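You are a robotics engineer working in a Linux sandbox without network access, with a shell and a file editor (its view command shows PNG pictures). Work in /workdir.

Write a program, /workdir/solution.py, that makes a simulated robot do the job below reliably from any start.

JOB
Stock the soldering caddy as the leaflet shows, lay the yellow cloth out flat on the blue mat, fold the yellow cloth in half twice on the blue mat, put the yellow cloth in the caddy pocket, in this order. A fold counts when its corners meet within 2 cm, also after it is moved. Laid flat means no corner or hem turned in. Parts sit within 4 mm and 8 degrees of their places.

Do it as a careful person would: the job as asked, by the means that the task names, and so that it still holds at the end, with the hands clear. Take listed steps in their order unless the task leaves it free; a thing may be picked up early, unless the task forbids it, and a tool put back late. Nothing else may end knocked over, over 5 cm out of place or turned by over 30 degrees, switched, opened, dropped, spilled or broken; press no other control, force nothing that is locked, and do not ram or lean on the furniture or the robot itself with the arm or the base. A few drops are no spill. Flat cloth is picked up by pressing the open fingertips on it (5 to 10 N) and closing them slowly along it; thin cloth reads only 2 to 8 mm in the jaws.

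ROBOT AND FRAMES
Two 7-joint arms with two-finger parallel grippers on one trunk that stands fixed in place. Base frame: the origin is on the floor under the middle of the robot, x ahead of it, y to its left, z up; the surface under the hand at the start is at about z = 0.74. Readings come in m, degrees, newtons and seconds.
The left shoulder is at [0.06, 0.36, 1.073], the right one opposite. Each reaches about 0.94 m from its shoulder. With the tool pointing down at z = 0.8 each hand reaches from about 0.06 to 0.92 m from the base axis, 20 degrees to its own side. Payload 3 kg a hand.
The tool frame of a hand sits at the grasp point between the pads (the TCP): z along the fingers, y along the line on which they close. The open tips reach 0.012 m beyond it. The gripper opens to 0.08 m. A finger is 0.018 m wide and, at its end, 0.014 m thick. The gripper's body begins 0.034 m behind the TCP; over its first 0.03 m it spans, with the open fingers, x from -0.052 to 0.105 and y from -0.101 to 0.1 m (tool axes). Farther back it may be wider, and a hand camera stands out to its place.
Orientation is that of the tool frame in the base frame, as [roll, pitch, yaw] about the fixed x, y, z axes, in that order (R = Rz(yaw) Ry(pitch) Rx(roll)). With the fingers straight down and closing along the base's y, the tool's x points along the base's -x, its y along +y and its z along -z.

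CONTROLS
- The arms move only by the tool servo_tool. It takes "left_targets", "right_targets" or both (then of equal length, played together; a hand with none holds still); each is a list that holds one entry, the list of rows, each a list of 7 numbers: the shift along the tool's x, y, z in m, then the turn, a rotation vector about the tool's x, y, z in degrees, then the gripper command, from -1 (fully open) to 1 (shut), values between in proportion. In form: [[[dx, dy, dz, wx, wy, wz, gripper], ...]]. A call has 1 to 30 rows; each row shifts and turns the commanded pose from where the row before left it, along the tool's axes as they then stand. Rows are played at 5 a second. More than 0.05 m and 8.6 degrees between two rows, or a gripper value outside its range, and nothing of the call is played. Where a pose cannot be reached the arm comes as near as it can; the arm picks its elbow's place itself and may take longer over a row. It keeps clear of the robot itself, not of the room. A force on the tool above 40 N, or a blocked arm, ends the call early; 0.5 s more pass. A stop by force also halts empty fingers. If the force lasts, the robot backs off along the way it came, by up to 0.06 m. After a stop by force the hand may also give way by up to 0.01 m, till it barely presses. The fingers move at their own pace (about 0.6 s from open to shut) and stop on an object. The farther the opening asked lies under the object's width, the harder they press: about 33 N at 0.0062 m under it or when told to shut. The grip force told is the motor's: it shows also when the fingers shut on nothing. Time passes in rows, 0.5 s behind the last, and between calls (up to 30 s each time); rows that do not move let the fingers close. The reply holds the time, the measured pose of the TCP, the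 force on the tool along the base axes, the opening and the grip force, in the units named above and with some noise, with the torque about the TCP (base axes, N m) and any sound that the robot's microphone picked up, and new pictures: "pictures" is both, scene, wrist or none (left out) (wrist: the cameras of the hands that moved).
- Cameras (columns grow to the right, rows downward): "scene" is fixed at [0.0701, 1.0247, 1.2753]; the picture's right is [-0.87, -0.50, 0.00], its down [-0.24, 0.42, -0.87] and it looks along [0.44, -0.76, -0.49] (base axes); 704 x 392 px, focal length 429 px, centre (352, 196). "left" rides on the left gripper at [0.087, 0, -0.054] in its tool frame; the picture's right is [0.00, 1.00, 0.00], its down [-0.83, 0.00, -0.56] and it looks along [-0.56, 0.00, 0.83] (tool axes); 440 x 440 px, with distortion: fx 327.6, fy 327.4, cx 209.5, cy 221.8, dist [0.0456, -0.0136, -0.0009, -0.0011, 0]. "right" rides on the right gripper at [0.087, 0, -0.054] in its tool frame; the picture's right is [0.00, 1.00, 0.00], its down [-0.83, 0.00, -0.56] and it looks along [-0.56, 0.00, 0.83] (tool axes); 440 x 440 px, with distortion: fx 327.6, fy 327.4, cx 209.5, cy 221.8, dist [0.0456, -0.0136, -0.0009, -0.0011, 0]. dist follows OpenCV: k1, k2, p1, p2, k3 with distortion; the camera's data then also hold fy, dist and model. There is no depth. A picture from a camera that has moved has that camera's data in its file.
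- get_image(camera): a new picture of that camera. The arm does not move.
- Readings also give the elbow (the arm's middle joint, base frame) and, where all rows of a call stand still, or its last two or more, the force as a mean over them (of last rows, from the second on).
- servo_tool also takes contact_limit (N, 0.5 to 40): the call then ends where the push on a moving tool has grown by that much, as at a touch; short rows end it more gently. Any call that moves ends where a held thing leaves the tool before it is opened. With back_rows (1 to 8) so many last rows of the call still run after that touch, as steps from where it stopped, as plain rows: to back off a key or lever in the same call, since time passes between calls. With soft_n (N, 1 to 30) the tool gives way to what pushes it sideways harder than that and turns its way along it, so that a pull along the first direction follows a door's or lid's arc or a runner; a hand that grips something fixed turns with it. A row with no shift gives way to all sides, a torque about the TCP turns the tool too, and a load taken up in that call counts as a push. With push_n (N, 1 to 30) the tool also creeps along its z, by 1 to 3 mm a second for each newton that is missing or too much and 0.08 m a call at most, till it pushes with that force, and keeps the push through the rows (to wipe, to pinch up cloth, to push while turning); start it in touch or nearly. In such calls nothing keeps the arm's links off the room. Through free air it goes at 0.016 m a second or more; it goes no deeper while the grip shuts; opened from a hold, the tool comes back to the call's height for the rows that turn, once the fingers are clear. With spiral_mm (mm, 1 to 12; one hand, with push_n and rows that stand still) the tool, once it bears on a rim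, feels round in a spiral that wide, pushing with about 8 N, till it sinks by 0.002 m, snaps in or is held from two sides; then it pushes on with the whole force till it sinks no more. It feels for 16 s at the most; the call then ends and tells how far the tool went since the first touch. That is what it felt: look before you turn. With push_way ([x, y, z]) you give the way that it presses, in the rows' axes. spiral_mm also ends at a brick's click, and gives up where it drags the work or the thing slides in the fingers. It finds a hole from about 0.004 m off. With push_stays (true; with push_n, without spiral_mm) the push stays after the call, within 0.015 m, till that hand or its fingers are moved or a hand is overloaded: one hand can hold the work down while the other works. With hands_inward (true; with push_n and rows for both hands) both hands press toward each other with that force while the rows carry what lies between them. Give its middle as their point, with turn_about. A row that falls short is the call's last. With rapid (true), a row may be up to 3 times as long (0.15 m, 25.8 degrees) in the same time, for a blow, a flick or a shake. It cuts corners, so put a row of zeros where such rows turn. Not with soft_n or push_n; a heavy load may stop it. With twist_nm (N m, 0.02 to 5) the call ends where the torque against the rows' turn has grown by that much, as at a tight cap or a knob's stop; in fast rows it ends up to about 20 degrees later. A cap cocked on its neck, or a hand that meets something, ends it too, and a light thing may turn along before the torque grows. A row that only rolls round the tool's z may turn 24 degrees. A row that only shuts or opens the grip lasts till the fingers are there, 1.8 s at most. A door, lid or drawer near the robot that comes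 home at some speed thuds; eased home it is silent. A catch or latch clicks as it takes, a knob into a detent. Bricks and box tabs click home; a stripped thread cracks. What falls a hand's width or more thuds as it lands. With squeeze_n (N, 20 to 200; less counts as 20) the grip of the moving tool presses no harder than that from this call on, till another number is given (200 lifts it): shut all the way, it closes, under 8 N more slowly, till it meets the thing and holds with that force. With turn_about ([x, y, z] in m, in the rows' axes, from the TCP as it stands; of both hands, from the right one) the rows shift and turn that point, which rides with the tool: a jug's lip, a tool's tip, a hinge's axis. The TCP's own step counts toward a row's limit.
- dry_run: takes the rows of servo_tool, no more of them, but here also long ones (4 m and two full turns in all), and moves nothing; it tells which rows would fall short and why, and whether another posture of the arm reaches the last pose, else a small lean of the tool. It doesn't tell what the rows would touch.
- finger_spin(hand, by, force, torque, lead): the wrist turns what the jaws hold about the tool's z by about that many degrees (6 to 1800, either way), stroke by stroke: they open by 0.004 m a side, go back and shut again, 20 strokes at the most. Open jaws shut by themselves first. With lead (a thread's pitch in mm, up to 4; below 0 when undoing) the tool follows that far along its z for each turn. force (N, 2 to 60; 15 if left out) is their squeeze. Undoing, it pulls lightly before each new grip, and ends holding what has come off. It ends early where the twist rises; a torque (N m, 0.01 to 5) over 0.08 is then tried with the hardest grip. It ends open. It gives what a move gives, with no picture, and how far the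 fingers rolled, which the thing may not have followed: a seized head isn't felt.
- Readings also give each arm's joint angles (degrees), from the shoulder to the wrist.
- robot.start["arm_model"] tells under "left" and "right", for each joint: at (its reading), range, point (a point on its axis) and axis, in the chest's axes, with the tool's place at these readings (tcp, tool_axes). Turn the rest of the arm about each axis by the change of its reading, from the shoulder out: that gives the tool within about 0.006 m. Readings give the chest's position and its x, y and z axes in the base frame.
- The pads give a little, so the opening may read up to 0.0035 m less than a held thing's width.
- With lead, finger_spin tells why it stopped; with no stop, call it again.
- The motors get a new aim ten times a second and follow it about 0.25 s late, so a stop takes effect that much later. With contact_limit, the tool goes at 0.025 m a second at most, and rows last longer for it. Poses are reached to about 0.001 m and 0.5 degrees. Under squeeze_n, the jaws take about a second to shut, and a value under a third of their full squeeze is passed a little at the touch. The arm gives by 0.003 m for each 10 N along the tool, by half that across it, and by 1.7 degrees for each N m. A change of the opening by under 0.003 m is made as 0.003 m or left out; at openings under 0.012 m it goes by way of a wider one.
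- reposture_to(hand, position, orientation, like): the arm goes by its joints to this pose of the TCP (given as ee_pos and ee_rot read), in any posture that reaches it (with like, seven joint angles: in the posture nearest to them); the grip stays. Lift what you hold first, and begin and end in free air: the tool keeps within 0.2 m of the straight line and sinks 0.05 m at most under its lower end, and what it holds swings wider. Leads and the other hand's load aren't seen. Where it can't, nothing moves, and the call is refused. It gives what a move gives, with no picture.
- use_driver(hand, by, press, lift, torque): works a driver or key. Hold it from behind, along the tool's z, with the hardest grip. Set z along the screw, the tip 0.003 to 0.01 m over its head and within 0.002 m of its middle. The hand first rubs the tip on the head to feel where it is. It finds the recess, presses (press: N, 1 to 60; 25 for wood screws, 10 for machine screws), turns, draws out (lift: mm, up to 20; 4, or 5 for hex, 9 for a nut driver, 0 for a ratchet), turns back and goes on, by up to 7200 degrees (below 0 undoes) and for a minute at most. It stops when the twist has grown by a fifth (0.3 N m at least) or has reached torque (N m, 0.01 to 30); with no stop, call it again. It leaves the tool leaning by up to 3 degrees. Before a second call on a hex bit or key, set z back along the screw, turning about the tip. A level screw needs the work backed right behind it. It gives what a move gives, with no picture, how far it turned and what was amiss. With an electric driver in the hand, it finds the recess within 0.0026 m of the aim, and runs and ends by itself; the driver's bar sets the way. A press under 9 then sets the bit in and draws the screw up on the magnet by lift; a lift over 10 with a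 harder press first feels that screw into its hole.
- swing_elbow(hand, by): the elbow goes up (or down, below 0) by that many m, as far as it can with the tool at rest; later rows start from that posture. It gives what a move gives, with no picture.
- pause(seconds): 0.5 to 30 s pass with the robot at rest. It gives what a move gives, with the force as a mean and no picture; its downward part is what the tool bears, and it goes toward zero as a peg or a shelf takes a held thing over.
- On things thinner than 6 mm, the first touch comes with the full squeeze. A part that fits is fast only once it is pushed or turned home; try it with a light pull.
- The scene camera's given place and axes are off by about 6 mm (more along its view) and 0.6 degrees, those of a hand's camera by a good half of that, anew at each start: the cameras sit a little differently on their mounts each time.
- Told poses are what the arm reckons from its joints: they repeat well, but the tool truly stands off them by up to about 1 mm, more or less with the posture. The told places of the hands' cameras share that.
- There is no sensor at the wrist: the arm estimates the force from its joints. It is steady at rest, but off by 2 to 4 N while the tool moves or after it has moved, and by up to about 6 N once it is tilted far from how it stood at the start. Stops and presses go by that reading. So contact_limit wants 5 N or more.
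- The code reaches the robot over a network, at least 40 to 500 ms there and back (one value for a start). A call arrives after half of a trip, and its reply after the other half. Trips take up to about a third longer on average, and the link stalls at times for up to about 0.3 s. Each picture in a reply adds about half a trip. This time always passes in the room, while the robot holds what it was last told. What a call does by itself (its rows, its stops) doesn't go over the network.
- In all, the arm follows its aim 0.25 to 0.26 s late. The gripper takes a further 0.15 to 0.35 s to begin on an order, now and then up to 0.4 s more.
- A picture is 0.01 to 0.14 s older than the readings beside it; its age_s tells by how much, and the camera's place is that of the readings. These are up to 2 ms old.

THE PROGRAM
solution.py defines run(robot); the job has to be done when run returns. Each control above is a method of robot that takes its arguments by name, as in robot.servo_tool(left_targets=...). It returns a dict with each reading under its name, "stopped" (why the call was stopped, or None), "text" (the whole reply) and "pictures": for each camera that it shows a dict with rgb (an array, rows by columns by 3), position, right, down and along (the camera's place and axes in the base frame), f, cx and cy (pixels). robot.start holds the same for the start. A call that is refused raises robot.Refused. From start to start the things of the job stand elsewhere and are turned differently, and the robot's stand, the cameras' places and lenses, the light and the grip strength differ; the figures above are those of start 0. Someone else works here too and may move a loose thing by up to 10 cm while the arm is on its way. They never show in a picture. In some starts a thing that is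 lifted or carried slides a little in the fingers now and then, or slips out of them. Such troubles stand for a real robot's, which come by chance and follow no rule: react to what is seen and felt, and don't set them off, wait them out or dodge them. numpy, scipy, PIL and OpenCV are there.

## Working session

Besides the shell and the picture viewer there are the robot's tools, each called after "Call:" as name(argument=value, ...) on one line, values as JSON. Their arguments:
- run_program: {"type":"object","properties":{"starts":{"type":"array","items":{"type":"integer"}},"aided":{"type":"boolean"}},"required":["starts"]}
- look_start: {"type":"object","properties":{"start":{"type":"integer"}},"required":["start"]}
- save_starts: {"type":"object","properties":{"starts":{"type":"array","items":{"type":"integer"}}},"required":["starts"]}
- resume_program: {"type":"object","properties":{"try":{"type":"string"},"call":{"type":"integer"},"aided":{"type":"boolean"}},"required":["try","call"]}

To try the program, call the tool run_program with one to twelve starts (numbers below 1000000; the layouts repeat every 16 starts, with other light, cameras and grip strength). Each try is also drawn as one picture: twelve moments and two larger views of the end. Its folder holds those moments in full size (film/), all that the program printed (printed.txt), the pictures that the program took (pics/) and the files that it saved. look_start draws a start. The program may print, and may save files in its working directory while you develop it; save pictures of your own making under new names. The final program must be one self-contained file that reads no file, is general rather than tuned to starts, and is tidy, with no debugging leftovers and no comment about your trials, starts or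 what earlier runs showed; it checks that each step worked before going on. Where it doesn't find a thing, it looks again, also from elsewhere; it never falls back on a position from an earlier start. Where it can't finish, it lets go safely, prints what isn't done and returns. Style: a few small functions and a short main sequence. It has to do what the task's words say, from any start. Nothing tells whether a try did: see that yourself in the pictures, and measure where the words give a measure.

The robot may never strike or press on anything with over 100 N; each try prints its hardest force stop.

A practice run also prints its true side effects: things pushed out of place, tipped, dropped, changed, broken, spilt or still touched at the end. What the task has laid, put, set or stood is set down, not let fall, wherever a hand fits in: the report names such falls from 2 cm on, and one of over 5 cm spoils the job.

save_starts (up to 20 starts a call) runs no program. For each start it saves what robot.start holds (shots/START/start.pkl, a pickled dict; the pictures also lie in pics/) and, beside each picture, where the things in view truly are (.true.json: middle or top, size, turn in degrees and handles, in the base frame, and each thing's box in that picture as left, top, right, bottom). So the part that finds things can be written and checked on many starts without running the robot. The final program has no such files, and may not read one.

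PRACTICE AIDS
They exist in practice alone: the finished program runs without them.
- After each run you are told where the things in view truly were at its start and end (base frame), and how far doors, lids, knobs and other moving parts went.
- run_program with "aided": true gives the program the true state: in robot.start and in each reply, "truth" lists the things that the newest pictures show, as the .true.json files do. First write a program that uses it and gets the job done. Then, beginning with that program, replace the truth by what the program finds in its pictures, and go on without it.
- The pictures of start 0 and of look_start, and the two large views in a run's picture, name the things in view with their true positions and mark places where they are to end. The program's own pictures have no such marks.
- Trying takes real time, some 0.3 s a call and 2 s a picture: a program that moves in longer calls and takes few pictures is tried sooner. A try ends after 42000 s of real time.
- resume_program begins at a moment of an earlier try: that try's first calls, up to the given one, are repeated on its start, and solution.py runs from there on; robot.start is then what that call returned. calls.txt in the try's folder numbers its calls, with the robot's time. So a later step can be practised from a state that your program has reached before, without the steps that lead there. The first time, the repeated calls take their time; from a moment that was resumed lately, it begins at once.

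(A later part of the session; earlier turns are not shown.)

```bash
cd /workdir; cat src/f_cloth.py
```

```text
# ---------------------------------------------------------------- the cloth: taking it and laying it

BITE, GAP, INSET = 0.045, 0.008, 0.009
THICK, RIDGE = 0.002, 0.044
ONCE_OFF, TWICE_OFF, STOWED_OFF = 0.007, 0.009, 0.015
EMPTY, TWOFOLD, FOURFOLD = 0.0009, 0.0018, 0.0033


class Pinch:
    """A grip on the cloth's edge: one finger on the mat outside it, the other on the cloth."""

    def __init__(self, hand, point, normal, to_partner, layers=1, lean=None, bite=BITE):
        self.hand, self.point, self.normal, self.layers = hand, point, normal, layers
        self.bite, self.wide, self.floor = bite, bite + GAP, 0.0
        self.calm, self.least = (-0.2, EMPTY) if layers == 1 else (0.0, 0.003 if hand == "left" else 0.0015)
        self.inward = across(normal) * np.sign(across(normal) @ to_partner)
        self.yaw = heading(self.inward)
        if lean is None:
            lean = np.interp(norm(to_partner), [0.13, 0.22], [14 if hand == "left" else 22, 0])
        self.upright = leaned(tool(self.yaw), self.inward, lean)
        self.R = leaned(self.upright, -normal, 0.4 + 1.6 * layers)
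        self.start, self.end = point - normal * (bite - GAP) / 2, point - normal * (bite - 0.006)

    def pose(self, xy, height, turned=0.0):
        """The pose that has the shut fingertips at a height over the mat."""
        p, R = in_reach(self.hand, above(xy, height + 0.012), turn(UP, turned) @ self.upright)
        return above(xy, height + tip_depth(R, 0.002)), R

    def pressing(self, height, opening=None):
        """The pose that has the open fingertips at a height over the cloth."""
        R = in_reach(self.hand, above(self.start, self.floor + height + 0.016), self.R)[1]
        return above(self.start, self.floor + THICK * self.layers + height + tip_depth(R, self.wide if opening is None else opening)), R

    def margin(self, terrain):
        """The least room that the reach, the mat's edge and the things on the bench leave to this grip."""
        p = above(self.start, self.floor + 0.004 + tip_depth(self.R, self.wide))
        wrist = abs(nearest(self.yaw - easy_yaw(self.hand, p), 0))
        reach = min(reach_left(self.hand, above(xy, 0.014), self.R) for xy in (self.start, self.end))
        on_mat = (self.point + self.normal * (GAP + 0.014) - terrain.bench.corner)[0] + 0.008
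        return min(reach + 0.01, on_mat, (150 - wrist) / 1000, self.stretch() - self.calm, terrain.room_for_hand((p, self.R), self.wide))

    def stretch(self):
        """How far the arm is out beyond the folded postures in which a pressing hand chatters."""
        return norm(self.end - 0.21 * self.R[:2, 2] - SHOULDER[self.hand][:2]) - 0.47


class Ridge(Pinch):
    """A grip with both fingers on the cloth, which rises between them along the line to the other hand."""

    def __init__(self, hand, point, to_partner, layers, leans):
        super().__init__(hand, point, across(unit(to_partner)), to_partner, layers)
        self.start = self.end = point
        self.wide, self.calm, self.least = RIDGE, 0.02, TWOFOLD
        for lean in leans:
            self.R = self.upright = leaned(tool(self.yaw), to_partner, lean)
            if self.stretch() > 0.06:
                break


class HemRidge(Ridge):
    """The left hand's ridge at the hems of two layers: it lands nearly upright, and then tips onto the lower one."""

    def __init__(self, hem, to_partner):
        super().__init__("left", hem + to_partner * 0.002, to_partner, 2, [6])
        self.upright, self.least = leaned(self.R, to_partner, 16), FOURFOLD


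class Lip(Pinch):
    """A grip on both faces of a hem that stands up; the fingers pass over one that lies flat."""

    def __init__(self, pinch):
        super().__init__(pinch.hand, pinch.point + pinch.inward * 0.004, pinch.normal, pinch.inward)
        self.start = self.end = self.point - self.normal * 0.014
        self.wide, self.R = 0.04, self.upright


def edge_grips(left, right, outward, leans=(None, None), **options):
    """Both hands' grips on the edge between two corners."""
    along = unit(left - right)
    left, right = left - along * INSET, right + along * INSET
    return [Pinch("left", left, outward, right - left, lean=leans[0], **options),
            Pinch("right", right, outward, left - right, lean=leans[1], **options)]


def sheet_grips(corners):
    """Both ends of the open cloth's middle line."""
    left, right = corners[:2].mean(0), corners[2:].mean(0)
    way = unit(right - left)
    return [Ridge("left", left + way * 0.018, way, 1, [0]), Ridge("right", right - way * 0.018, -way, 1, [0, 8, 15, 22])]


def strip_grips(hem, spine):
    """Both ends of the strip's middle line."""
    way = unit(spine - hem)
    return [HemRidge(hem, way), Ridge("right", spine - way * 0.012, -way, 2, [24])]


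def stack_grips(corners):
    """Both ends of the folded cloth's near edge."""
    return edge_grips(corners[0], corners[3], across(unit(corners[0] - corners[3])), (5, 24), layers=4, bite=0.037)


def elbow_room(grips):
    return min(arms_apart(*((above(xy, 0.014), g.R) for g, xy in zip(grips, places)))
               for places in ([g.start for g in grips], [g.end for g in grips]))


def come_over(rig, grips):
    """Brings the open hands just over their grips, the left one from its own side."""
    if all(g.hand == "left" for g in grips):
        rig.travel("right", *RIGHT_REST)
    for g in grips[::-1]:
        p, R = g.pressing(0.12)
        aside = [0, 0.12, 0.03] if g.hand == "left" and len(grips) > 1 else 0
        if not rig.go({g.hand: [in_reach(g.hand, p + aside, g.R) + (g.wide,)]}):
            return False
    return rig.go({g.hand: [g.pressing(height) for height in (0.08, 0.035, 0.02, 0.012, 0.008)] for g in grips})


def stroke(rig, grip, shift, tip):
    """Presses both hands down, while the left one slides inward or tips about its fingertips."""
    (p, R), steps = rig.pose("left"), np.clip(np.arange(8) / 5, 0, 1)
    axes = [leaned(R, grip.inward, tip * s) for s in steps]
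    track = [(p + (R - S)[:, 2] * 0.012 + np.r_[grip.inward * shift * s, 0], S, grip.wide) for s, S in zip(steps, axes)]
    rig.play({"left": track, "right": [(*rig.pose("right"), grip.wide)] * 8}, push_n=7, squeeze_n=200)


def hem_shown(rig, grip):
    """How far the cloth reaches out behind the middles of the left fingertips, at the one where it is least."""
    view, (p, R), behind = rig.view("left"), rig.pose("left"), np.arange(0.04, 0, -0.0005)
    tips = [above(p + R @ [0, side * 0.029, 0.012], 0) for side in (1, -1)]
    on_cloth = [sample(yellow(view), view.pixels(tip - np.outer(behind, np.r_[grip.inward, 0]))) > 0.5 for tip in tips]
    return min(max(behind[seen], default=0) for seen in on_cloth)


def bare_lower_hem(rig, grip):
    """Slides the top layer back till enough of the hem below it shows, and tips the fingers onto that."""
    slid, more = 0.0, 0.01
    stroke(rig, grip, 0, 0)
    while more > 0.002 and slid < 0.024:
        stroke(rig, grip, more, 0)
        slid, more = slid + more, min(0.0125 - hem_shown(rig, grip), 0.007)
        log("  hem lacks", more)  #DEV
    stroke(rig, grip, 0, 16)


def gather(rig, grips):
    """Presses the open fingers on the cloth and shuts them slowly."""
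    hands, least = [g.hand for g in grips], 0.01 + THICK * grips[-1].layers
    for attempt in range(3):
        wide = min(grips[0].wide, max(rig.width(hand) for hand in hands))
        openings = np.r_[[wide] * 6, np.arange(wide - 0.0045, least + 0.001, -0.0045), [least] * 2]
        shifts = (wide - np.r_[wide, wide, openings[:-2]]) / 2
        stop = rig.play({g.hand: [(rig.pose(g.hand)[0] + np.r_[unit(g.end - g.start), 0] * s, rig.pose(g.hand)[1], opening)
                                  for s, opening in zip(shifts, openings)] for g in grips}, push_n=7, squeeze_n=200)
        if not stop or max(rig.width(hand) for hand in hands) < 0.02:
            break
    rig.play({hand: [(*raised(rig.pose(hand), 0.001), 0)] * 4 for hand in hands})


def pinch_up(rig, grips):
    """Takes the cloth by these grips; lets go again unless all hands hold all its layers."""
    hands = [g.hand for g in grips]
    if come_over(rig, grips):
        if isinstance(grips[0], HemRidge):
            bare_lower_hem(rig, grips[0])
        gather(rig, grips)
        for g in grips:
            if rig.width(g.hand) < min(g.least, TWOFOLD) and rig.go({g.hand: [g.pressing(up) + (g.wide,) for up in (0.012, 0.02, 0.02, 0.012, 0.008)]}):
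                log("  REGRIP", g.hand)  #DEV
                gather(rig, [g])
        say(rig, "pinched %s %d stretch %s" % (type(grips[0]).__name__, grips[-1].layers, np.round([g.stretch() for g in grips], 2)), hands)  #DEV
        if all(rig.width(g.hand) > g.least for g in grips):
            return True
    log("  PINCH FAILED")  #DEV
    rig.play({hand: [(*raised(rig.pose(hand), up), 0.04) for up in (0.003, 0.004, 0.005, 0.02, 0.05)] for hand in hands})
    return False


class Carry:
    """The hands that hold the cloth; they move as one, given by their middle and the heading along the held edge."""

    def __init__(self, rig, grips):
        self.rig, self.grips, self.hands = rig, grips, [g.hand for g in grips]
        places = [rig.pose(g.hand)[0][:2] if rig else g.end for g in grips]
        self.start, self.half = np.mean(places, 0), norm(places[0] - places[-1]) / 2
        self.line = nearest(heading(places[0] - places[-1] if self.half else across(grips[0].normal)), 80)

    def poses(self, middle, height, line):
        return [g.pose(middle + toward(line) * self.half * side, height, line - self.line) for g, side in zip(self.grips, (1, -1))]

    def move(self, stages, speed, **options):
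        return self.rig.move(dict(zip(self.hands, zip(*(self.poses(*stage) for stage in stages)))), speed, **options)

    def lift(self, over, to, height, line):
        """Peels the cloth off the mat and takes it, hanging, to a place."""
        over = (self.start + over) / 2
        stages = [(self.start, 0.04, self.line), (over, height * 0.7, self.line)]
        stages += [(over + (to - over) * s, height + 0.02, self.line + (line - self.line) * s) for s in (0.2, 0.4, 0.6, 0.8, 1)]
        self.move(stages + [(to, height, line)] * 3, 0.18, pictures=PICS)

    def tighten(self, middle, height, line, most):
        """Parts the hands, each by so much at the most, till the cloth between them is taut."""
        track, before = [], self.half
        for self.half in np.arange(before, np.clip(0.139, before, before + most) + 0.003, 0.0025):
            track.append([pose + (self.rig.opening[hand],) for hand, pose in zip(HANDS, self.poses(middle, height, line))])
        stop = self.rig.play(dict(zip(HANDS, zip(*track))), contact_limit=6)
        self.half = norm(self.rig.pose("left")[0] - self.rig.pose("right")[0]) / 2 - 0.003 * bool(stop)
        say(self.rig, "tightened %.3f to %.3f" % (2 * before, 2 * self.half))  #DEV

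    def lay(self, hem, way, length, laid, line, floor=0.0, drag=0.05):
        """Lays so much of the hanging length along a way, the trailing hem ending at a place."""
        top = floor + length
        stages = [(hem - way * drag, top + 0.012), (hem - way * (drag - 0.04), top - 0.008), (hem + way * (laid + 0.025), top - laid - 0.01)]
        self.move([stage + (line,) for stage in stages], 0.12)

    def is_flipped(self, way, line):
        """Whether cloth that is laid along a way comes to lie the other side up."""
        return toward(heading(self.grips[0].normal) + line - self.line) @ way < 0

    def let_go(self, way, flipped, wide=BITE + GAP):
        """Opens the fingers so that the cloth between them unrolls along the way; a hem that is turned over is wiped open."""
        if flipped:
            steps = [(0, 0, 0.03), (0, 0, 0.03)] + [(s, 0, 0.03) for s in np.arange(0.014, wide + 0.022, 0.012)]
        else:
            opening = np.linspace(0.02, wide, 5)
            steps = [(s / 2, 0, w) for s, w in zip(np.r_[0, 0, opening], np.r_[opening, wide, wide])]
        steps += [(steps[-1][0], up, steps[-1][2]) for up in (0.02, 0.05)]
        tracks = {hand: [] for hand in self.hands}
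        for hand, (s, up, opening) in itertools.product(self.hands, steps):
            p, R = self.rig.pose(hand)
            q, S = in_reach(hand, p + np.r_[way * s, up], R)
            tracks[hand].append((q + UP * (tip_depth(S, opening) - tip_depth(R, 0.002)), S, opening))
        self.rig.play(tracks, pictures=PICS)


# ---------------------------------------------------------------- the cloth: where to lay it

def room_on_mat(terrain, corners):
    x, y = (corners - terrain.bench.corner).T
    hems = np.linspace(corners, np.roll(corners, 1, 0), 12).reshape(-1, 2)
    room = terrain.room(np.c_[hems, [MAT + 0.003] * len(hems)])
    return min(x.min() - 0.005, y.min() + 0.405, room.min() - 0.012 - np.mean(room < 0))


def carry_margins(terrain, grips, line, stages):
    """The room for both hands at these stages (middle, height, how far they may lean to reach) of laying the cloth."""
    carry = Carry(None, grips)
    for middle, height, lean in stages:
        for g, side in zip(grips, (1, -1)):
            yield lean + reach_left(g.hand, above(middle + toward(line) * carry.half * side, height), turn(UP, line - carry.line) @ g.upright)
        poses = carry.poses(middle, height, line)
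        yield 2 * (arms_apart(*poses) - 0.04)
        yield from (2 * terrain.room_for_hand(pose, 0.03) for pose in poses)


def grip_margins(terrain, grips):
    yield from (g.stretch() - g.calm for g in grips)
    yield 2 * (elbow_room(grips) - 0.04)
    yield from (g.margin(terrain) for g in grips)


def flat_margins(terrain, middle, u):
    """The room for laying the open cloth, for taking its far edge and for taking its middle line."""
    corners = corners_of(middle, u, SIDE, SIDE)
    yield room_on_mat(terrain, corners)
    yield from grip_margins(terrain, sheet_grips(corners))
    grips = edge_grips(*corners[1:3], u)
    yield from grip_margins(terrain, grips)
    yield from carry_margins(terrain, grips, heading(u) + 90, [(middle - u * 0.11, 0.01, 0.06), (middle + u * 0.17, 0.27, 0.12)])


def strip_margins(terrain, middle, u):
    """The room for laying the cloth as a strip along u with its spine on the right, and for taking that up."""
    hem, spine = (middle + across(u) * side * SIDE / 4 for side in (1, -1))
    yield room_on_mat(terrain, corners_of(middle, u, SIDE, SIDE / 2))
    yield from grip_margins(terrain, strip_grips(hem, spine))
    grips = sheet_grips(corners_of(middle, u, SIDE, SIDE))
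    yield from carry_margins(terrain, grips, heading(u), [(hem, 0.13, 0.05), (spine, 0.01, 0.04)])


def stack_margins(terrain, middle, u):
    """The room for laying the cloth folded twice, from far to near, and for taking it up again."""
    corners = corners_of(middle, u, SIDE / 2, SIDE / 2)
    yield room_on_mat(terrain, corners)
    yield from grip_margins(terrain, stack_grips(corners))
    grips = strip_grips(corners[:2].mean(0) - across(u) * 0.013, corners[2:].mean(0))
< truncated lines 288-304 >
...", best[0] - terrain.bench.corner, heading(best[1]), np.round(list(margins(terrain, *best)), 3))  #DEV
    return best


# ---------------------------------------------------------------- the cloth: laying it flat

def tip_grips(shape, top_only):
    """One-hand grips at the outline's tips, by the edge or on the top layer, each with its tip."""
    for i, hand, side in itertools.product(shape.tips or [0], HANDS, (1, -1)):
        out = shape.line(i - 15, i + 15)[1]
        if top_only:
            yield i, Ridge(hand, shape[i] - out * 0.045, out * side, 2, [0])
        else:
            yield i, Pinch(hand, shape[i] - out * 0.004, out, across(out) * side)


def draw_out(rig, bench, shape, grip):
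    """Lifts the cloth with one hand and draws it out on the mat, so that a corner of it trails; tells where the hand was."""
    hand, row = grip.hand, min(0.29, 0.58 - bench.corner[0])
    end, way = (bench.corner + [row, -0.37], toward(-87)) if hand == "right" else (bench.corner + [row - 0.14, -0.07], toward(125))
    if not pinch_up(rig, [grip]):
        return grip.point
    R = tool(nearest(grip.yaw + heading(way) - heading(grip.normal), easy_yaw(hand, above(end, 0)), 180))
    back = max(s for s in np.arange(0.1, 0.34, 0.02) if s < 0.11 or reach_left(hand, above(end - way * s, 0.36)) > -0.1)
    rig.go({hand: [(above(grip.end, 0.08), None), in_reach(hand, above(shape.middle, 0.3), grip.R), in_reach(hand, above(end - way * back, 0.38), R)]})
    rig.move({hand: [in_reach(hand, above(end - way * back * s, z), R) for s, z in ((0.85, 0.31), (0.55, 0.19), (0.1, 0.045), (0, 0.03))]})
    Carry(rig, [grip]).let_go(way, R[:2, 1] @ way * (grip.upright[:2, 1] @ grip.normal) < 0, 0.03)
    return end + way * BITE / 2


def sweep(rig, terrain, shape, tried):
    """Draws the cloth out by its best tip."""
    grips = []
    for i, grip in tip_grips(shape, shape.is_folded()):
        worth = shape.corner(i)[1] + 8 * norm(shape[i] - shape.middle) - sum(norm(shape[i] - p) < 0.06 for p in tried)
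        worth += 0.2 * (grip.hand == "right") - abs(nearest(grip.yaw - easy_yaw(grip.hand, above(shape[i], 0)), 0)) / 1000
        grips.append((worth + 30 * min(grip.margin(terrain), 0) - 2 * (grip.margin(terrain) < 0) + 6 * min(grip.stretch(), 0), grip))
    grip = max(grips, key=lambda pair: pair[0])[1]
    log("  sweep", grip.hand, grip.point, shape.is_folded())  #DEV
    return tried[-2:] + [draw_out(rig, terrain.bench, shape, grip)]


def fetch_back(rig, terrain, shape):
    """Draws cloth that lies on the caddy or its board back onto the mat."""
    spots = [shape.middle + (point - shape.middle) * s for point in shape.ring[::20] for s in (0.2, 0.5, 0.7)]
    grips = [Ridge("right", spot, toward(yaw), 4, [0]) for spot in spots for yaw in (0, 45, 90)]
    for grip in grips:
        grip.floor = terrain.heights[terrain.cell(grip.point)] - MAT
    log("  fetch back")  #DEV
    return [draw_out(rig, terrain.bench, shape, max(grips, key=lambda grip: grip.margin(terrain)))]


def beside(shape, tip, side):
    """The place on the outline next to a tip at which to grip it, and the outward normal there."""
    point, normal = shape.line(tip + 2 * side, tip + 14 * side)
    return point + across(normal) * side * (INSET - 0.016), normal


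def spread_choices(shape):
    """Pairs of places on the outline to lift the cloth by, each with its worth; the first is at a corner."""
    looks = {i: shape.corner(i)[1] for i in shape.tips}
    for i, s, k in itertools.product(shape.tips, (-1, 1), range(60, 200)):
        j = i + k * s
        length, other = norm(shape[j] - shape[i]), looks.get(j % len(shape.ring))
        if other is not None and -0.06 < length - SIDE < 0.02:
            worth = looks[i] + other + (0.2 + looks[i] * other) * np.exp(-((length - SIDE + 0.005) / 0.02) ** 2)
            yield worth - 8 * shape.waviness(i, j), beside(shape, i, s), beside(shape, j, -s)
        elif k % 4 == 0 and 0.14 < length < 0.28 and shape.waviness(j - 14, j + 14) < 0.008:
            worth = 1.5 * looks[i] - 2 * abs(length - 0.22) - 10 * shape.waviness(j - 14, j + 14)
            yield worth - 5 * shape.waviness(i, j), beside(shape, i, s), shape.line(j - 9, j + 9)


def plan_spread(terrain, shape, tried):
    """The best two grips that the hands can take, and the hand that has the corner; far edges come to lie flatter."""
    plans = []
    for (worth, *places), hands in itertools.product(spread_choices(shape), (HANDS, HANDS[::-1])):
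        apart = places[0][0] - places[1][0]
        grips = sorted((Pinch(h, *place, apart * s) for h, place, s in zip(hands, places, (-1, 1))), key=lambda g: g.hand)
        line = nearest(heading(grips[0].end - grips[1].end), 80)
        if -5 < line < 182:
            worth -= abs(line - 90) / 400 + sum(0.25 * (norm(g.point - p) < 0.05) for g in grips for p in tried)
            worth += 0.15 * (hands[0] == "left") + 2 * shape.area / SIDE ** 2 * all(g.normal @ toward(line - 90) > 0 for g in grips)
            plans.append((worth + 4 * sum(min(g.stretch(), 0) for g in grips), grips, hands[0]))
    for worth, grips, lead in sorted(plans, key=lambda plan: -plan[0]):
        if worth > -0.3 and min(g.margin(terrain) for g in grips) > 0 and elbow_room(grips) > 0.055:
            log("  plan", worth, lead, np.array([g.point for g in grips]), elbow_room(grips))  #DEV
            return grips, lead


def spread(rig, shape, place, tried, grips, lead):
    """Lifts the cloth with both hands till it hangs free, and lays it down from far to near."""
    if not pinch_up(rig, grips):
        return tried + [g.point for g in grips] * 2
    carry, (middle, u) = Carry(rig, grips), place
    line, length = heading(u) + 90, SIDE - BITE
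    carry.lift(shape.middle, middle + u * 0.1, length + 0.04, line)
    carry.tighten(middle + u * 0.1, length + 0.04, line, 0.07)
    rest = max(SIDE / 2 - INSET - carry.half - 0.015, 0)
    end = middle - u * (length - SIDE / 2) + toward(line) * (rest if lead == "left" else -rest)
    length += min(rest, 0.025)
    carry.move([(end + u * (length - 0.03), length + 0.035, line)] * 3, 0.18)
    carry.lay(end + u * length, -u, length, length - 0.045, line)
    carry.move([(end, 0.005, line)], 0.1)
    log("  laid flipped", carry.is_flipped(-u, line))  #DEV
    carry.let_go(-u, carry.is_flipped(-u, line))
    return [rig.pose(hand)[0][:2] for hand in HANDS]


def wipe(rig, terrain, hand, corner, out, length):
    """Strokes a corner outward with shut fingertips, just clear of the mat."""
    stages = [(length, 0.13), (length, 0.03), (length, 0.012), (length, 0.0035), (0.012, 0.0035), (0.007, 0.0035), (0.007, 0.012)]
    strokes = []
    for yaw in heading(out) + np.arange(0, 360, 45):
        axes = [in_reach(hand, above(corner - out * back, 0.014), tool(yaw))[1] for back, _ in stages]
        poses = [(above(corner - out * back, height + tip_depth(R, 0)), R, 0) for (back, height), R in zip(stages, axes)]
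        room = min(min(terrain.room_for_hand(pose[:2], 0), reach_left(hand, *pose[:2]) + 0.01, 0.015) for pose in poses[3:6])
        strokes.append((room - abs(nearest(yaw - easy_yaw(hand, poses[0][0]), 0)) / 20000, poses))
    room, poses = max(strokes, key=lambda stroke: stroke[0])
    log("  wipe", hand, corner, length, room)  #DEV
    if room > 0 and rig.go({hand: poses[:2]}):
        rig.move({hand: poses[2:]}, 0.06)
    rig.lift([hand], 0.14)


def smooth(rig, terrain, shape, u):
    """Wipes out the corners that are turned in; gives the shape as seen from right above it then."""
    for look in range(3):
        shape = look_at_cloth(rig, terrain.bench, shape.middle)
        middle, u, size = shape.frame(u)
        corners = corners_of(middle, u, *size)
        missing = shape.missing(corners)
        shape.flaw()  #DEV
        if look == 2 or not 0.008 + 0.002 * look < missing.max() < 0.04:
            return shape
        for i in (i for i in (2, 3, 0, 1) if missing[i] > 0.008):
            park(rig, terrain.bench, HANDS[i < 2])
            wipe(rig, terrain, HANDS[i >= 2], corners[i], unit(corners[i] - middle), 2 * missing[i] + 0.04)


def uncurl(rig, corners):
    """Takes the near hem by its faces where a pinch has left it standing up; bends it the other way and lays it back."""
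    u = -across(unit(corners[0] - corners[3]))
    grips = [Lip(g) for g in edge_grips(corners[0], corners[3], -u)]
    if not come_over(rig, grips):
        return
    rig.play({g.hand: [g.pressing(0.004, w) + (w,) for w in np.r_[g.wide, np.linspace(g.wide, 0, 8), 0, 0]] for g in grips})
    say(rig, "lip grip")  #DEV
    held = [g for g in grips if rig.width(g.hand) > EMPTY]
    for g in set(grips) - set(held):
        rig.lift([g.hand], 0.1)
    if held:
        carry, way = Carry(rig, held), u if len(held) > 1 else 0.7 * u + 0.4 * held[0].inward
        arc = [(carry.start + way * s, height, carry.line) for s, height in ((0.005, 0.025), (0.05, 0.055), (0.11, 0.06), (0.17, 0.022))]
        carry.move(arc + [(carry.start + way * 0.18, 0.01, carry.line)] * 3 + arc[::-1] + [(carry.start - u * 0.004, back(), carry.line)], 0.12)
        carry.let_go(np.zeros(2), False, 0.04)


def lay_flat(rig, terrain, place):
    """Works the cloth open step by step; gives its corners once it lies flat where it can be folded."""
    tried, areas, allowed = [], [], 0.009
    for attempt in range(30):
        shape = look_at_cloth(rig, terrain.bench)
        if shape.flaw() < 0.032:
            shape = smooth(rig, terrain, shape, place[1])
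        if shape.flaw() < 0.015:
            uncurl(rig, shape.corners(place[1]))
            shape = look_at_cloth(rig, terrain.bench, shape.middle)
            corners = shape.corners(place[1])
            log("  ridge margins", np.round(list(grip_margins(terrain, sheet_grips(corners))), 3))  #DEV
            if shape.flaw() < allowed and min(grip_margins(terrain, sheet_grips(corners))) > -0.005:
                return corners
            allowed = min(allowed + 0.001, 0.013)
        areas.append(shape.area / SIDE ** 2)
        stuck = len(areas) > 9 or len(areas) > 2 and max(areas[-2:]) < min(areas[-3] + 0.03, 0.8)
        plan = areas[-1] > 0.3 and not stuck and not shape.is_folded() and plan_spread(terrain, shape, tried)
        if plan:
            tried = spread(rig, shape, place, tried, *plan)
        elif shape.middle[1] > terrain.bench.corner[1] + 0.02:
            tried, areas = fetch_back(rig, terrain, look_at_cloth(rig, terrain.bench, terrain.bench.pocket, 0.02)), []
        else:
            tried, areas = sweep(rig, terrain, shape, tried), []
    raise Unfinished("the cloth could not be laid flat")


# ---------------------------------------------------------------- the cloth: folding it

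def drape(rig, grips, hem, way, drag):
    """Lifts the cloth by a ridge till its halves hang together, and drags them along a way as it lays them down."""
    carry, length, line = Carry(rig, grips), (SIDE - grips[0].wide) / 2, nearest(heading(way) + 90, 80, 180)
    start = hem - way * (drag + 0.02)
    carry.lift(carry.start, start, length + 0.02, line)
    carry.tighten(start, length + 0.02, line, 0.06 * carry.half)
    gaps("hanging")  #DEV
    carry.lay(hem - way * drag / 4, way, length, length - 0.04, line, 0, drag)
    carry.move([(hem + way * (length + 0.002), 0.004 * grips[-1].layers + 0.004, line)], 0.08, pictures=PICS)
    gaps("draped")  #DEV
    carry.let_go(way, False, 0.045)


def fold_once(rig, terrain, corners, place):
    """Folds the flat cloth into a strip; gives the strip's shape if the layers match."""
    grips, (middle, u) = sheet_grips(corners), place
    aimed(grips)  #DEV
    if pinch_up(rig, grips):
        drape(rig, grips, middle + across(u) * SIDE / 4, -across(u), 0.04)
        shape = look_at_cloth(rig, terrain.bench, middle, 0.003)
        gaps("ONCE")  #DEV
        if shape.mismatch(u, SIDE, SIDE / 2) < ONCE_OFF:
            return shape


def fold_again(rig, terrain, strip, along, place):
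    """Folds the strip into a square; tells whether the hands got hold of both layers."""
    corners, (middle, u) = strip.corners(along), place
    way = -across(unit(corners[1] - corners[0]))
    inside = corners[:2].mean(0) + way * SIDE / 4
    grips = strip_grips(strip.edge(inside, -way), strip.edge(inside, way))
    log("  strip margins", np.round(list(grip_margins(terrain, grips)), 3))  #DEV
    if not pinch_up(rig, grips):
        return False
    drape(rig, grips, middle + u * SIDE / 4, -u, 0.068)
    return True


def lay_in_pocket(rig, terrain, grips, corners):
    """Lifts the folded cloth by its spine and draws it into the pocket over the far rim, which combs its layers back."""
    carry, line = Carry(rig, grips), terrain.bench.pocket - [0, 0.01]
    carry.lift(corners.mean(0), line + [0.138, 0], 0.19, 90)
    gaps("carried")  #DEV
    stages = (0.138, 0.157), (0.09, 0.145), (0.03, 0.1), (-0.02, 0.06), (-0.054, HOLE_FLOOR - MAT + 0.012)
    carry.move([(line + [x, 0], height, 90) for x, height in stages], 0.1, pictures=PICS)
    log("  pocket room", np.array([terrain.room_for_hand(rig.pose(g.hand), 0.03) for g in grips]))  #DEV
    gaps("down")  #DEV
    carry.let_go(toward(180), False, 0.028)


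def into_pocket(rig, terrain, place):
    """Puts the cloth into the pocket if it is folded neatly; tells whether it lies there as neatly."""
    for attempt in range(3):
        shape = look_at_cloth(rig, terrain.bench, place[0], 0.005)
        gaps("TWICE")  #DEV
        if shape.mismatch(place[1], SIDE / 2, SIDE / 2) > TWICE_OFF:
            return False
        corners = shape.corners(place[1])
        log("  stack margins", np.round(list(grip_margins(terrain, stack_grips(corners))), 3))  #DEV
        if pinch_up(rig, stack_grips(corners)):
            gaps("stack")  #DEV
            lay_in_pocket(rig, terrain, stack_grips(corners), corners)
            shape = look_at_cloth(rig, terrain.bench, terrain.bench.pocket, HOLE_FLOOR - MAT + 0.005)
            gaps("POCKET")  #DEV
            log("  inside", abs(shape.ring - terrain.bench.pocket).max())  #DEV
            return shape.mismatch(toward(0), SIDE / 2, SIDE / 2) < STOWED_OFF and abs(shape.ring - terrain.bench.pocket).max() < 0.103
    return False


def stow_cloth(rig, bench):
    """Lays the cloth flat, folds it twice and puts it into the pocket; begins anew where the layers don't match."""
    look_at_cloth(rig, bench)
    terrain = Terrain(bench, bench.solids())
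    rig.keep_off = terrain.keep_off
    flat = best_place(terrain, range(0, 31, 5), flat_margins)
    strip = best_place(terrain, range(30, 61, 5), strip_margins)
    stack = best_place(terrain, range(0, 41, 10), stack_margins, 0.27)
    for attempt in range(8):
        shape = fold_once(rig, terrain, lay_flat(rig, terrain, flat), strip)
        if shape and fold_again(rig, terrain, shape, strip[1], stack) and into_pocket(rig, terrain, stack):
            return
    raise Unfinished("the cloth could not be folded neatly")
```

```bash
cd /workdir; sed -n 285,308p src/f_cloth.py; cat src/e_shape.py; cat src/g_main.py; cat exp/dbg.py; cat exp/e27.py; cat exp/res.py exp/r8.py; cat b.sh
```

```text
    yield room_on_mat(terrain, corners)
    yield from grip_margins(terrain, stack_grips(corners))
    grips = strip_grips(corners[:2].mean(0) - across(u) * 0.013, corners[2:].mean(0))
    yield from carry_margins(terrain, grips, heading(u) + 90, [(middle + u * 0.16, 0.14, 0.08), (middle - u * 0.06, 0.012, 0.03)])


def best_place(terrain, headings, margins, ahead=0.21):
    """The middle and the direction that leave the most room."""
    best, most = None, -1.0
    for step in (0.02, 0.005):
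        centre, angles = (best[0], heading(best[1]) + np.array([-3, 0, 3])) if best else (terrain.bench.corner + [ahead, -0.18], headings)
        for x, y, angle in itertools.product(*[range(-2, 3) if best else sorted(range(-4, 5), key=abs)] * 2, angles):
            place, least = (centre + step * np.array([x, y]), toward(angle)), 1.0
            for margin in margins(terrain, *place):
                least = min(least, margin)
                if least <= most:
                    break
            else:
                best, most = place, least
    log("  place", best[0] - terrain.bench.corner, heading(best[1]), np.round(list(margins(terrain, *best)), 3))  #DEV
    return best


# ---------------------------------------------------------------- the cloth: laying it flat
# ---------------------------------------------------------------- the cloth: its shape

SIDE = 0.295
STEP = 0.002


class Shape:
    """The cloth's outline on the mat, counterclockwise in even steps, with its tips."""

    def __init__(self, points):
        ring = np.r_[points, points[:1]]
        along = np.r_[0, np.cumsum(norm(np.diff(ring, axis=0)))]
        ring = np.stack([np.interp(np.arange(0, along[-1], STEP), along, c) for c in ring.T], 1)
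        area = cv2.contourArea(ring.astype(np.float32), oriented=True)
        self.ring = ndimage.gaussian_filter1d(ring if area > 0 else ring[::-1], 0.7, axis=0, mode="wrap")
        self.area, self.middle = abs(area), ring.mean(0)
        back, ahead = (np.roll(self.ring, k, 0) - self.ring for k in (12, -12))
        angle = (heading(back.T) - heading(ahead.T)) % 360
        self.tips = list(np.nonzero((angle == ndimage.minimum_filter1d(angle, 21, mode="wrap")) & (angle < 140))[0])

    def __getitem__(self, index):
        return self.ring[index % len(self.ring)]

    def between(self, i, j):
        return self[np.arange(i, j + np.sign(j - i), np.sign(j - i))]

    def line(self, i, j):
        """A point of the outline between two indices, and the outward normal there."""
        points = self.between(min(i, j), max(i, j))
        half = len(points) // 2
        return points.mean(0), -across(unit(points[-half:].mean(0) - points[:half].mean(0)))

    def waviness(self, i, j):
        points = self.between(i, j)
        return abs((points - points[0]) @ across(unit(points[-1] - points[0]))).max()

    def corner(self, i):
        """Where the hems at a tip would meet, and how much (0 to 1) the tip looks like a flat corner."""
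        (a, m), (b, n) = self.line(i - 28, i - 7), self.line(i + 7, i + 28)
        if abs(m @ n) > 0.8:
            return self[i], 0.0
        meet = np.linalg.solve([m, n], [a @ m, b @ n])
        missing = norm(self.between(i - 8, i + 8) - meet).min()
        wavy = sum(self.waviness(i + 2 * s, i + 55 * s) for s in (-1, 1))
        return meet, np.exp(-(m @ n / 0.33) ** 2 - (missing / 0.012) ** 2 - (wavy / 0.028) ** 2)

    def frame(self, u):
        """The rectangle that the hems lie on: its middle, its direction nearest to u, and its size along and across that."""
        def misfit(x):
            return (abs((self.ring - x[:2]) @ np.c_[toward(x[2]), across(toward(x[2]))]) - x[3:] / 2).max(1)

        angle = nearest(cv2.minAreaRect(np.float32(self.ring * 1000))[2], heading(u), 90)
        x = np.r_[self.middle, angle, np.ptp(self.ring @ np.c_[toward(angle), across(toward(angle))], axis=0) - 0.005]
        for scale in (0.004, 0.0015):
            x = least_squares(misfit, x, loss="cauchy", f_scale=scale, x_scale=[1, 1, 400, 1, 1]).x
        return x[:2], toward(x[2]), x[3:]

    def corners(self, u):
        """Where the hems near each corner would meet, in the order of corners_of."""
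        middle, u, size = self.frame(u)
        axes, found = np.c_[u, across(u)], []
        for corner in (corners_of(middle, u, *size) - middle) @ axes:
            inside = (corner - (self.ring - middle) @ axes) * np.sign(corner)
            hems = [inside[(abs(inside[:, 1 - k] - 0.04) < 0.027) & (inside[:, k] < 0.03), k] for k in (0, 1)]
            found.append(middle + axes @ (corner - np.sign(corner) * [np.percentile(np.r_[hem, 0.03], 30) for hem in hems]))
        return np.array(found)

    def missing(self, corners):
        return np.array([norm(self.ring - corner).min() for corner in corners])

    def flaw(self):
        """How much (m) a hem or a corner lacks at worst, if the cloth is to lie flat."""
        middle, u, size = self.frame(toward(0))
        missing = self.missing(corners_of(middle, u, *size))
        dent = (size / 2 - abs((self.ring - middle) @ np.c_[u, across(u)])).min(1).max()
        log("  flat?", round(self.area / SIDE ** 2, 3), size, np.round(missing, 3), dent)  #DEV
        return max(*missing, *abs(size - SIDE), 0.75 * dent, (1 - self.area / SIDE ** 2) * 0.22)

    def mismatch(self, u, deep, wide):
        """By how much (m) layers stand out at worst, if the cloth is to be folded to this size; a lack counts for less."""
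        corners = self.corners(u)
        excess = norm(corners - np.roll(corners, -1, 0)) - [deep, wide, deep, wide]
        log("  folded?", (excess * 1000).round(1), "missing", (self.missing(corners) * 1000).round(), round(self.area / deep / wide, 3))  #DEV
        return max(excess.max(), -excess.min() / 3, self.missing(corners).max() / 3, (1 - self.area / deep / wide) / 25)

    def is_folded(self):
        return self.area < 0.6 * SIDE ** 2 and self.area > 0.85 * np.prod(cv2.minAreaRect(np.float32(self.ring))[1])

    def edge(self, start, way):
        """Where the outline lies from a place in the cloth, going one way."""
        ahead = (abs((self.ring - start) @ across(way)) < 0.035) & ((self.ring - start) @ way > 0)
        return start + way * np.percentile((self.ring[ahead] - start) @ way, 40)


def corners_of(middle, u, deep, wide):
    """Near left, far left, far right and near right."""
    return np.array([middle + u * deep / 2 * a + across(u) * wide / 2 * b for a, b in ((-1, 1), (1, 1), (1, -1), (-1, -1))])


def park(rig, bench, hand):
    left_rest = above(np.maximum(bench.corner + [0.18, 0.42], [0.5, 0]), 0.28), tool(-60)
    rig.travel(hand, *(RIGHT_REST if hand == "right" else left_rest))


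def camera_over(middle):
    """The right hand's pose for a look at a place, from as nearly above it as the arm reaches."""
    out = unit(middle - SHOULDER["right"][:2])
    for pitch in range(28, -1, -4):
        pose = camera_at(above(middle - out * 0.37 * np.tan(np.radians(28 - pitch)), 0.37), max(heading(out), 20), pitch)
        if reach_left("right", *pose) > 0.01:
            break
    return pose


def look_at_cloth(rig, bench, middle=None, height=0.002):
    """The cloth's shape, seen from above a place or over the whole free strip, failing that from elsewhere."""
    rig.lift(HANDS, 0.1)
    park(rig, bench, "left")
    wide = [camera_at(above(bench.corner + [0.075, y], 0.47), 0, 10) for y in (-0.2, 0.1, -0.35)]
    for pose in wide if middle is None else [camera_over(middle)] + wide:
        rig.travel("right", *pose)
        view = bench.note(rig.view("right"))
        cl("state" if middle is None else "close")  #DEV
        outlines, _ = cv2.findContours(yellow(view).astype(np.uint8), cv2.RETR_EXTERNAL, cv2.CHAIN_APPROX_NONE)
        if any(cv2.contourArea(outline) > 1500 for outline in outlines):
            return Shape(view.on_level(max(outlines, key=cv2.contourArea)[:, 0], MAT + height)[:, :2])
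    raise Unfinished("the cloth was not found")
# ---------------------------------------------------------------- the job

def clear_hands(rig):
    """Sets down whatever a hand still holds, and takes both hands up."""
    for hand in HANDS:
        if rig.opening[hand] < 0.015 and rig.width(hand) > EMPTY:
            rig.move({hand: [(above(rig.pose(hand)[0], 0.02), None)]}, 0.05, contact_limit=7)
            rig.play({hand: [(*rig.pose(hand), rig.width(hand) + 0.02)] * 3})
    rig.lift(HANDS, CRUISE)


def run(robot):
    rig, undone = Rig(robot), ["stocking the caddy", "laying out, folding and stowing the cloth"]
    try:
        bench = meet_bench(rig)
        stock(rig, bench)
        undone.pop(0)
        stow_cloth(rig, bench)
    except (Unfinished, robot.Refused) as why:
        print("Not done: %s (%s)." % ("; ".join(undone), why))
        clear_hands(rig)
import time as _time, os as _os
_T0=_time.time()
_LOG=open('log.txt','w')
try: START=int(_os.getcwd().split('start')[-1])
except Exception: START=0
VAR=START//16
TRUTH={}
def log(*a):
    print(*[np.round(x,4).tolist() if isinstance(x,(np.ndarray,np.floating,float)) else x for x in a],file=_LOG,flush=True)
def note_truth(reply):
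    for t in reply.get('truth') or []: TRUTH[t['name']]=t
def say(rig, tag, hands=HANDS):
    n=rig.now
    log(tag, 't',n['t'], 'real %.0f'%(_time.time()-_T0), *[f"| {h[0]} {n[h+'_ee_pos']} F {n[h+'_ft_force']} w {n[h+'_grip_width']}" for h in hands])
def cl(tag):
    c=TRUTH.get('yellow cloth')
    if c: log(tag,c['own_corners'],'open',c['lies_open'],'top',c['top_z'],{k:v for k,v in c.items() if k not in ('name','centre','corners','own_corners','lies_open','top_z','box')} or '')
TN={'mask bottle':'solder mask bottle','tinner pot':'tip tinner pot','paste jar':'solder paste jar'}
def tell(part, text):
    t=TRUTH.get(TN.get(part.name,part.name))
    if not part.pose: return log('  ',part.name,text,'NOT FOUND',t and t['centre'])
    log('  ',part.name,text,'at',part.pose[0].round(3),'tilt %.0f'%part.tilt(),*(['err',((part.pose[0]-t['centre'])*1000).round(1),'true tilt',t['tilt']] if t else []))
def true(): return np.array(TRUTH['yellow cloth']['own_corners'])
def gaps(tag):
    if 'yellow cloth' not in TRUTH: return
    c=true(); t=TRUTH['yellow cloth']; log(tag,'gaps',(np.sort([norm(c[i]-c[j]) for i in range(4) for j in range(i)])*1000).round().astype(int),'xy',(c[:,:2]*1000).round().astype(int),'z',((c[:,2]-MAT)*1000).round().astype(int),'top',round((t['top_z']-MAT)*1000),'open',t['lies_open'])
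def aimed(grips):
    if 'yellow cloth' not in TRUTH: return
    c=true()[:,:2]; v=unit(grips[0].point-grips[1].point); u=-across(v); q=(c-grips[0].point)@np.c_[u,v]; o=np.argsort(-q[:,1])
    log('AIM off',np.round([-1000*q[o[:2],0].mean(),-1000*q[o[2:],0].mean()],1),'len',np.round(1000*abs(q[o[::2],0]-q[o[1::2],0])),'z',((true()[o,2]-MAT)*1000).round(),'w',grips[0].wide,'open',TRUTH['yellow cloth']['lies_open'])
PICS='none'; T_STOCK=1050; T_CLOTH=1150; LIMIT=[1e9]; BACKS=[VAR+START]
_look,_advance,_flat=look_at_cloth,advance,lay_flat
def back():
    BACKS[0]+=1; b=(.012,.022)[BACKS[0]%2]; log('  BACK',b); return b
def look_at_cloth(rig,bench,middle=None,height=.002):
    if middle is None and rig.now['t']>LIMIT[0]: raise Unfinished('time')
    return _look(rig,bench,middle,height)
def advance(rig,bench,aside):
    if rig.now['t']>T_STOCK: raise Unfinished('stock time')
    return _advance(rig,bench,aside)
def lay_flat(*a):
    global PICS
    PICS='none'; r=_flat(*a); PICS='wrist'; return r
def run(robot):
    import traceback
    rig=Rig(robot); note_truth(robot.start); bench=meet_bench(rig)
    log('SETUP',START,(bench.caddy[0].round(4).tolist(),rig.mount['left'].round(4).tolist(),rig.mount['right'].round(4).tolist()))
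    for step in (stock,stow_cloth):
        try: step(rig,bench); print(step.__name__,'done',rig.now['t'])
        except Unfinished as why: print('UNFINISHED',why); clear_hands(rig)
        except Exception: log(traceback.format_exc()); print('CRASH',step.__name__); clear_hands(rig)
        say(rig,'END '+step.__name__); LIMIT[0]=rig.now['t']+T_CLOTH
SETUP={505: ([0.4837, 0.2051, 0.772], [-0.0011, 0.0002, 0.0012, -0.0005, -0.0054, 0.0058], [0.0047, -0.0024, -0.0041, -0.0055, -0.002, 0.0009]), 454: ([0.5336, 0.1554, 0.772], [0.0014, 0.0011, -0.0052, 0.0022, 0.0024, -0.0003], [0.0025, 0.0003, 0.0121, -0.0009, 0.0041, -0.0075]), 488: ([0.4337, 0.2558, 0.772], [0.0034, 0.0004, 0.0014, -0.0045, 0.0054, -0.0036], [-0.0033, 0.0009, 0.0008, -0.0036, 0.0012, 0.0013]), 448: ([0.5845, 0.2049, 0.7719], [0.0008, 0.0039, -0.0049, 0.0014, 0.0062, -0.0022], [-0.0023, -0.0076, -0.0006, -0.0045, 0.0029, -0.0027]), 474: ([0.485, 0.1556, 0.772], [-0.0022, -0.0052, -0.0053, 0.0037, 0.0035, 0.0013], [-0.0028, 0.0028, 0.0016, -0.0092, 0.004, -0.0001]), 450: ([0.5345, 0.3552, 0.772], [-0.0014, -0.0026, -0.0019, 0.0005, -0.0028, -0.001], [-0.0023, -0.0025, 0.0029, -0.0025, 0.0078, 0.0026]), 511: ([0.434, 0.2059, 0.772], [0.0045, -0.0002, 0.0031, -0.0058, -0.0002, 0.0054], [-0.0023, 0.0023, -0.0014, 0.0032, 0.0003, -0.0009]), 468: ([0.4355, 0.2543, 0.7719], [0.0001, -0.0021, -0.0049, -0.0026, 0.003, -0.001], [0.0037, 0.0001, 0.0069, -0.0011, 0.0051, -0.0009]), 509: ([0.5357, 0.2051, 0.7719], [-0.0018, -0.0007, 0.0019, -0.0007, 0.0065, 0.0054], [0.001, 0.0016, 0.0128, -0.0054, 0.003, 0.0086]), 465: ([0.535, 0.3051, 0.7719], [0.001, 0.0019, -0.0032, -0.0063, -0.0025, 0.0079], [0.0041, -0.0004, 0.0077, -0.0035, 0.004, 0.0063]), 491: ([0.5348, 0.2554, 0.772], [0.0017, -0.0005, -0.0023, -0.0076, -0.0006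, 0.0074], [0.0006, -0.0002, 0.0043, -0.0086, 0.0052, 0.0006]), 483: ([0.4843, 0.2061, 0.7719], [0.0009, 0.0019, -0.0027, -0.0065, -0.0017, -0.0012], [-0.0004, 0.0046, -0.0067, 0.0003, 0.0017, -0.002])}
SETUP.update({515: ([0.4851, 0.2061, 0.7719], [0.0008, -0.0036, -0.008, 0.0015, -0.0019, 0.0039], [-0.0012, -0.0019, 0.0011, -0.0001, 0.003, 0.0013]), 520: ([0.4346, 0.2544, 0.772], [-0.0008, 0.0007, 0.0022, -0.0008, -0.0046, -0.0007], [-0.0012, -0.0007, -0.0019, -0.008, 0.0055, 0.0046]), 525: ([0.5348, 0.2051, 0.7719], [0.0018, 0.004, -0.0017, 0.0064, 0.0016, 0.0024], [0.0021, -0.0005, -0.0044, 0.0045, -0.0006, -0.0018]), 545: ([0.534, 0.3048, 0.7721], [-0.0008, 0.0004, 0.0018, 0.0022, 0.0007, -0.0013], [0.0012, -0.001, 0.0021, -0.0043, -0.0002, 0.0]), 533: ([0.4852, 0.2044, 0.772], [0.0011, -0.0003, 0.0016, -0.002, -0.004, 0.0035], [-0.002, 0.0002, 0.0028, -0.0037, 0.0072, 0.0034]), 551: ([0.4839, 0.2057, 0.772], [0.0002, -0.0027, 0.0015, -0.0024, 0.0003, 0.0008], [0.0014, -0.0041, 0.0048, -0.0008, -0.0009, 0.0041]), 562: ([0.5334, 0.3563, 0.772], [0.0014, -0.0047, -0.0043, 0.005, -0.0021, 0.0022], [-0.0047, 0.002, 0.0003, -0.0069, -0.003, -0.0057]), 566: ([0.5351, 0.1547, 0.772], [-0.0001, -0.0004, 0.0038, -0.0024, 0.0029, -0.004], [0.0023, -0.0034, -0.0016, 0.0007, -0.0088, -0.0023]), 538: ([0.4842, 0.1558, 0.772], [-0.0019, 0.0002, 0.0004, -0.0078, 0.0002, 0.0021], [-0.0014, 0.0043, -0.0053, -0.0063, 0.0046, 0.0001]), 528: ([0.5858, 0.2051, 0.772], [-0.0006, -0.0001, -0.0097, -0.0021, -0.0034, -0.0058], [0.0005, -0.0005, 0.0046, -0.0082, -0.0002, -0.0028]), 548: ([0.4333, 0.2543, 0.7719], [0.0031, 0.0055, 0.0036, -0.0001, -0.0067, -0.0038], [-0.001, 0.0023, 0.0002, -0.0036, -0.0009, 0.0003]), 575: ([0.4345, 0.2049, 0.772], [0.0016, 0.0027, -0.001, 0.0035, 0.0006, 0.007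], [-0.0004, -0.0002, 0.0004, 0.002, 0.0039, 0.0033])})
PICS='wrist'; TRIES=10; NEAT=NEAT2=.045; DIAGONAL=0
def resume(robot):
    rig=Rig(robot); v=rig.view('right'); b=np.array(TRUTH['yellow cloth']['centre'])
    key=START if START in SETUP else min(SETUP,key=lambda s:abs(s-MINE))
    c,rig.mount['left'],rig.mount['right']=map(np.array,SETUP[key]); import warnings; warnings.simplefilter('ignore'); bench=Bench((c,np.eye(3)),leaflet_parts(),[v]); bench.grey=np.array([90.,90,90])
    for p in bench.parts: p.pose=bench.seat(p,90)
    v.aim(rig.mount['right']); bench.note(v); bench.free=ndimage.minimum_filter1d(bench.free,25)
    log('resumed',START,key,_os.getcwd(),rig.now['t']); gaps('START')
    return rig,bench,Terrain(bench,bench.solids())
def square(u):
    c=true()[:,:2]; m=c.mean(0); order=[int(np.argmax((c-m)@(a*u+b*across(u)))) for a,b in ((-1,1),(1,1),(1,-1),(-1,-1))]; c=c[order]
    return c,unit(c[1]+c[2]-c[0]-c[3]),order
MINE=525
SETUP[657]=([0.5354, 0.3046, 0.7719], [0.0005, 0.0027, -0.0028, 0.0004, 0.0038, -0.0037], [-0.0024, 0.0, -0.0041, -0.0052, -0.0066, -0.0017]); MINE=657
def side(rig,shape,u):
    rig.travel('right',*camera_at(above(shape.middle-toward(heading(u)+80)*.3,.3),heading(u)+80,-4)); rig.view('right'); say(rig,'SIDE',['right']); cl('side')
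def run(robot):
    rig,bench,terrain=resume(robot); look_at_cloth(rig,bench); terrain=Terrain(bench,bench.solids()); c=bench.corner; rig.keep_off=terrain.keep_off; log("  place [0.27, -0.18] 40.0 x")
    flat,strip,stack=(c+[.235,-.235],toward(2)),(c+[.195,-.205],toward(48)),(c+[.27,-.18],toward(40))
    shape=look_at_cloth(rig,bench,flat[0]); uncurl(rig,shape.corners(flat[1]))
    shape=look_at_cloth(rig,bench,flat[0]); shape.flaw();
    shape=fold_once(rig,terrain,shape.corners(flat[1]),strip)
    if shape and fold_again(rig,terrain,shape,strip[1],stack): log(into_pocket(rig,terrain,stack))
    say(rig,'END')
#!/bin/bash
./build.sh src/a_core.py src/b_view.py exp/dbg.py src/c_parts.py src/d_find.py src/d_bench.py src/d_stock.py src/e_shape.py src/f_cloth.py src/g_main.py "$@"
```

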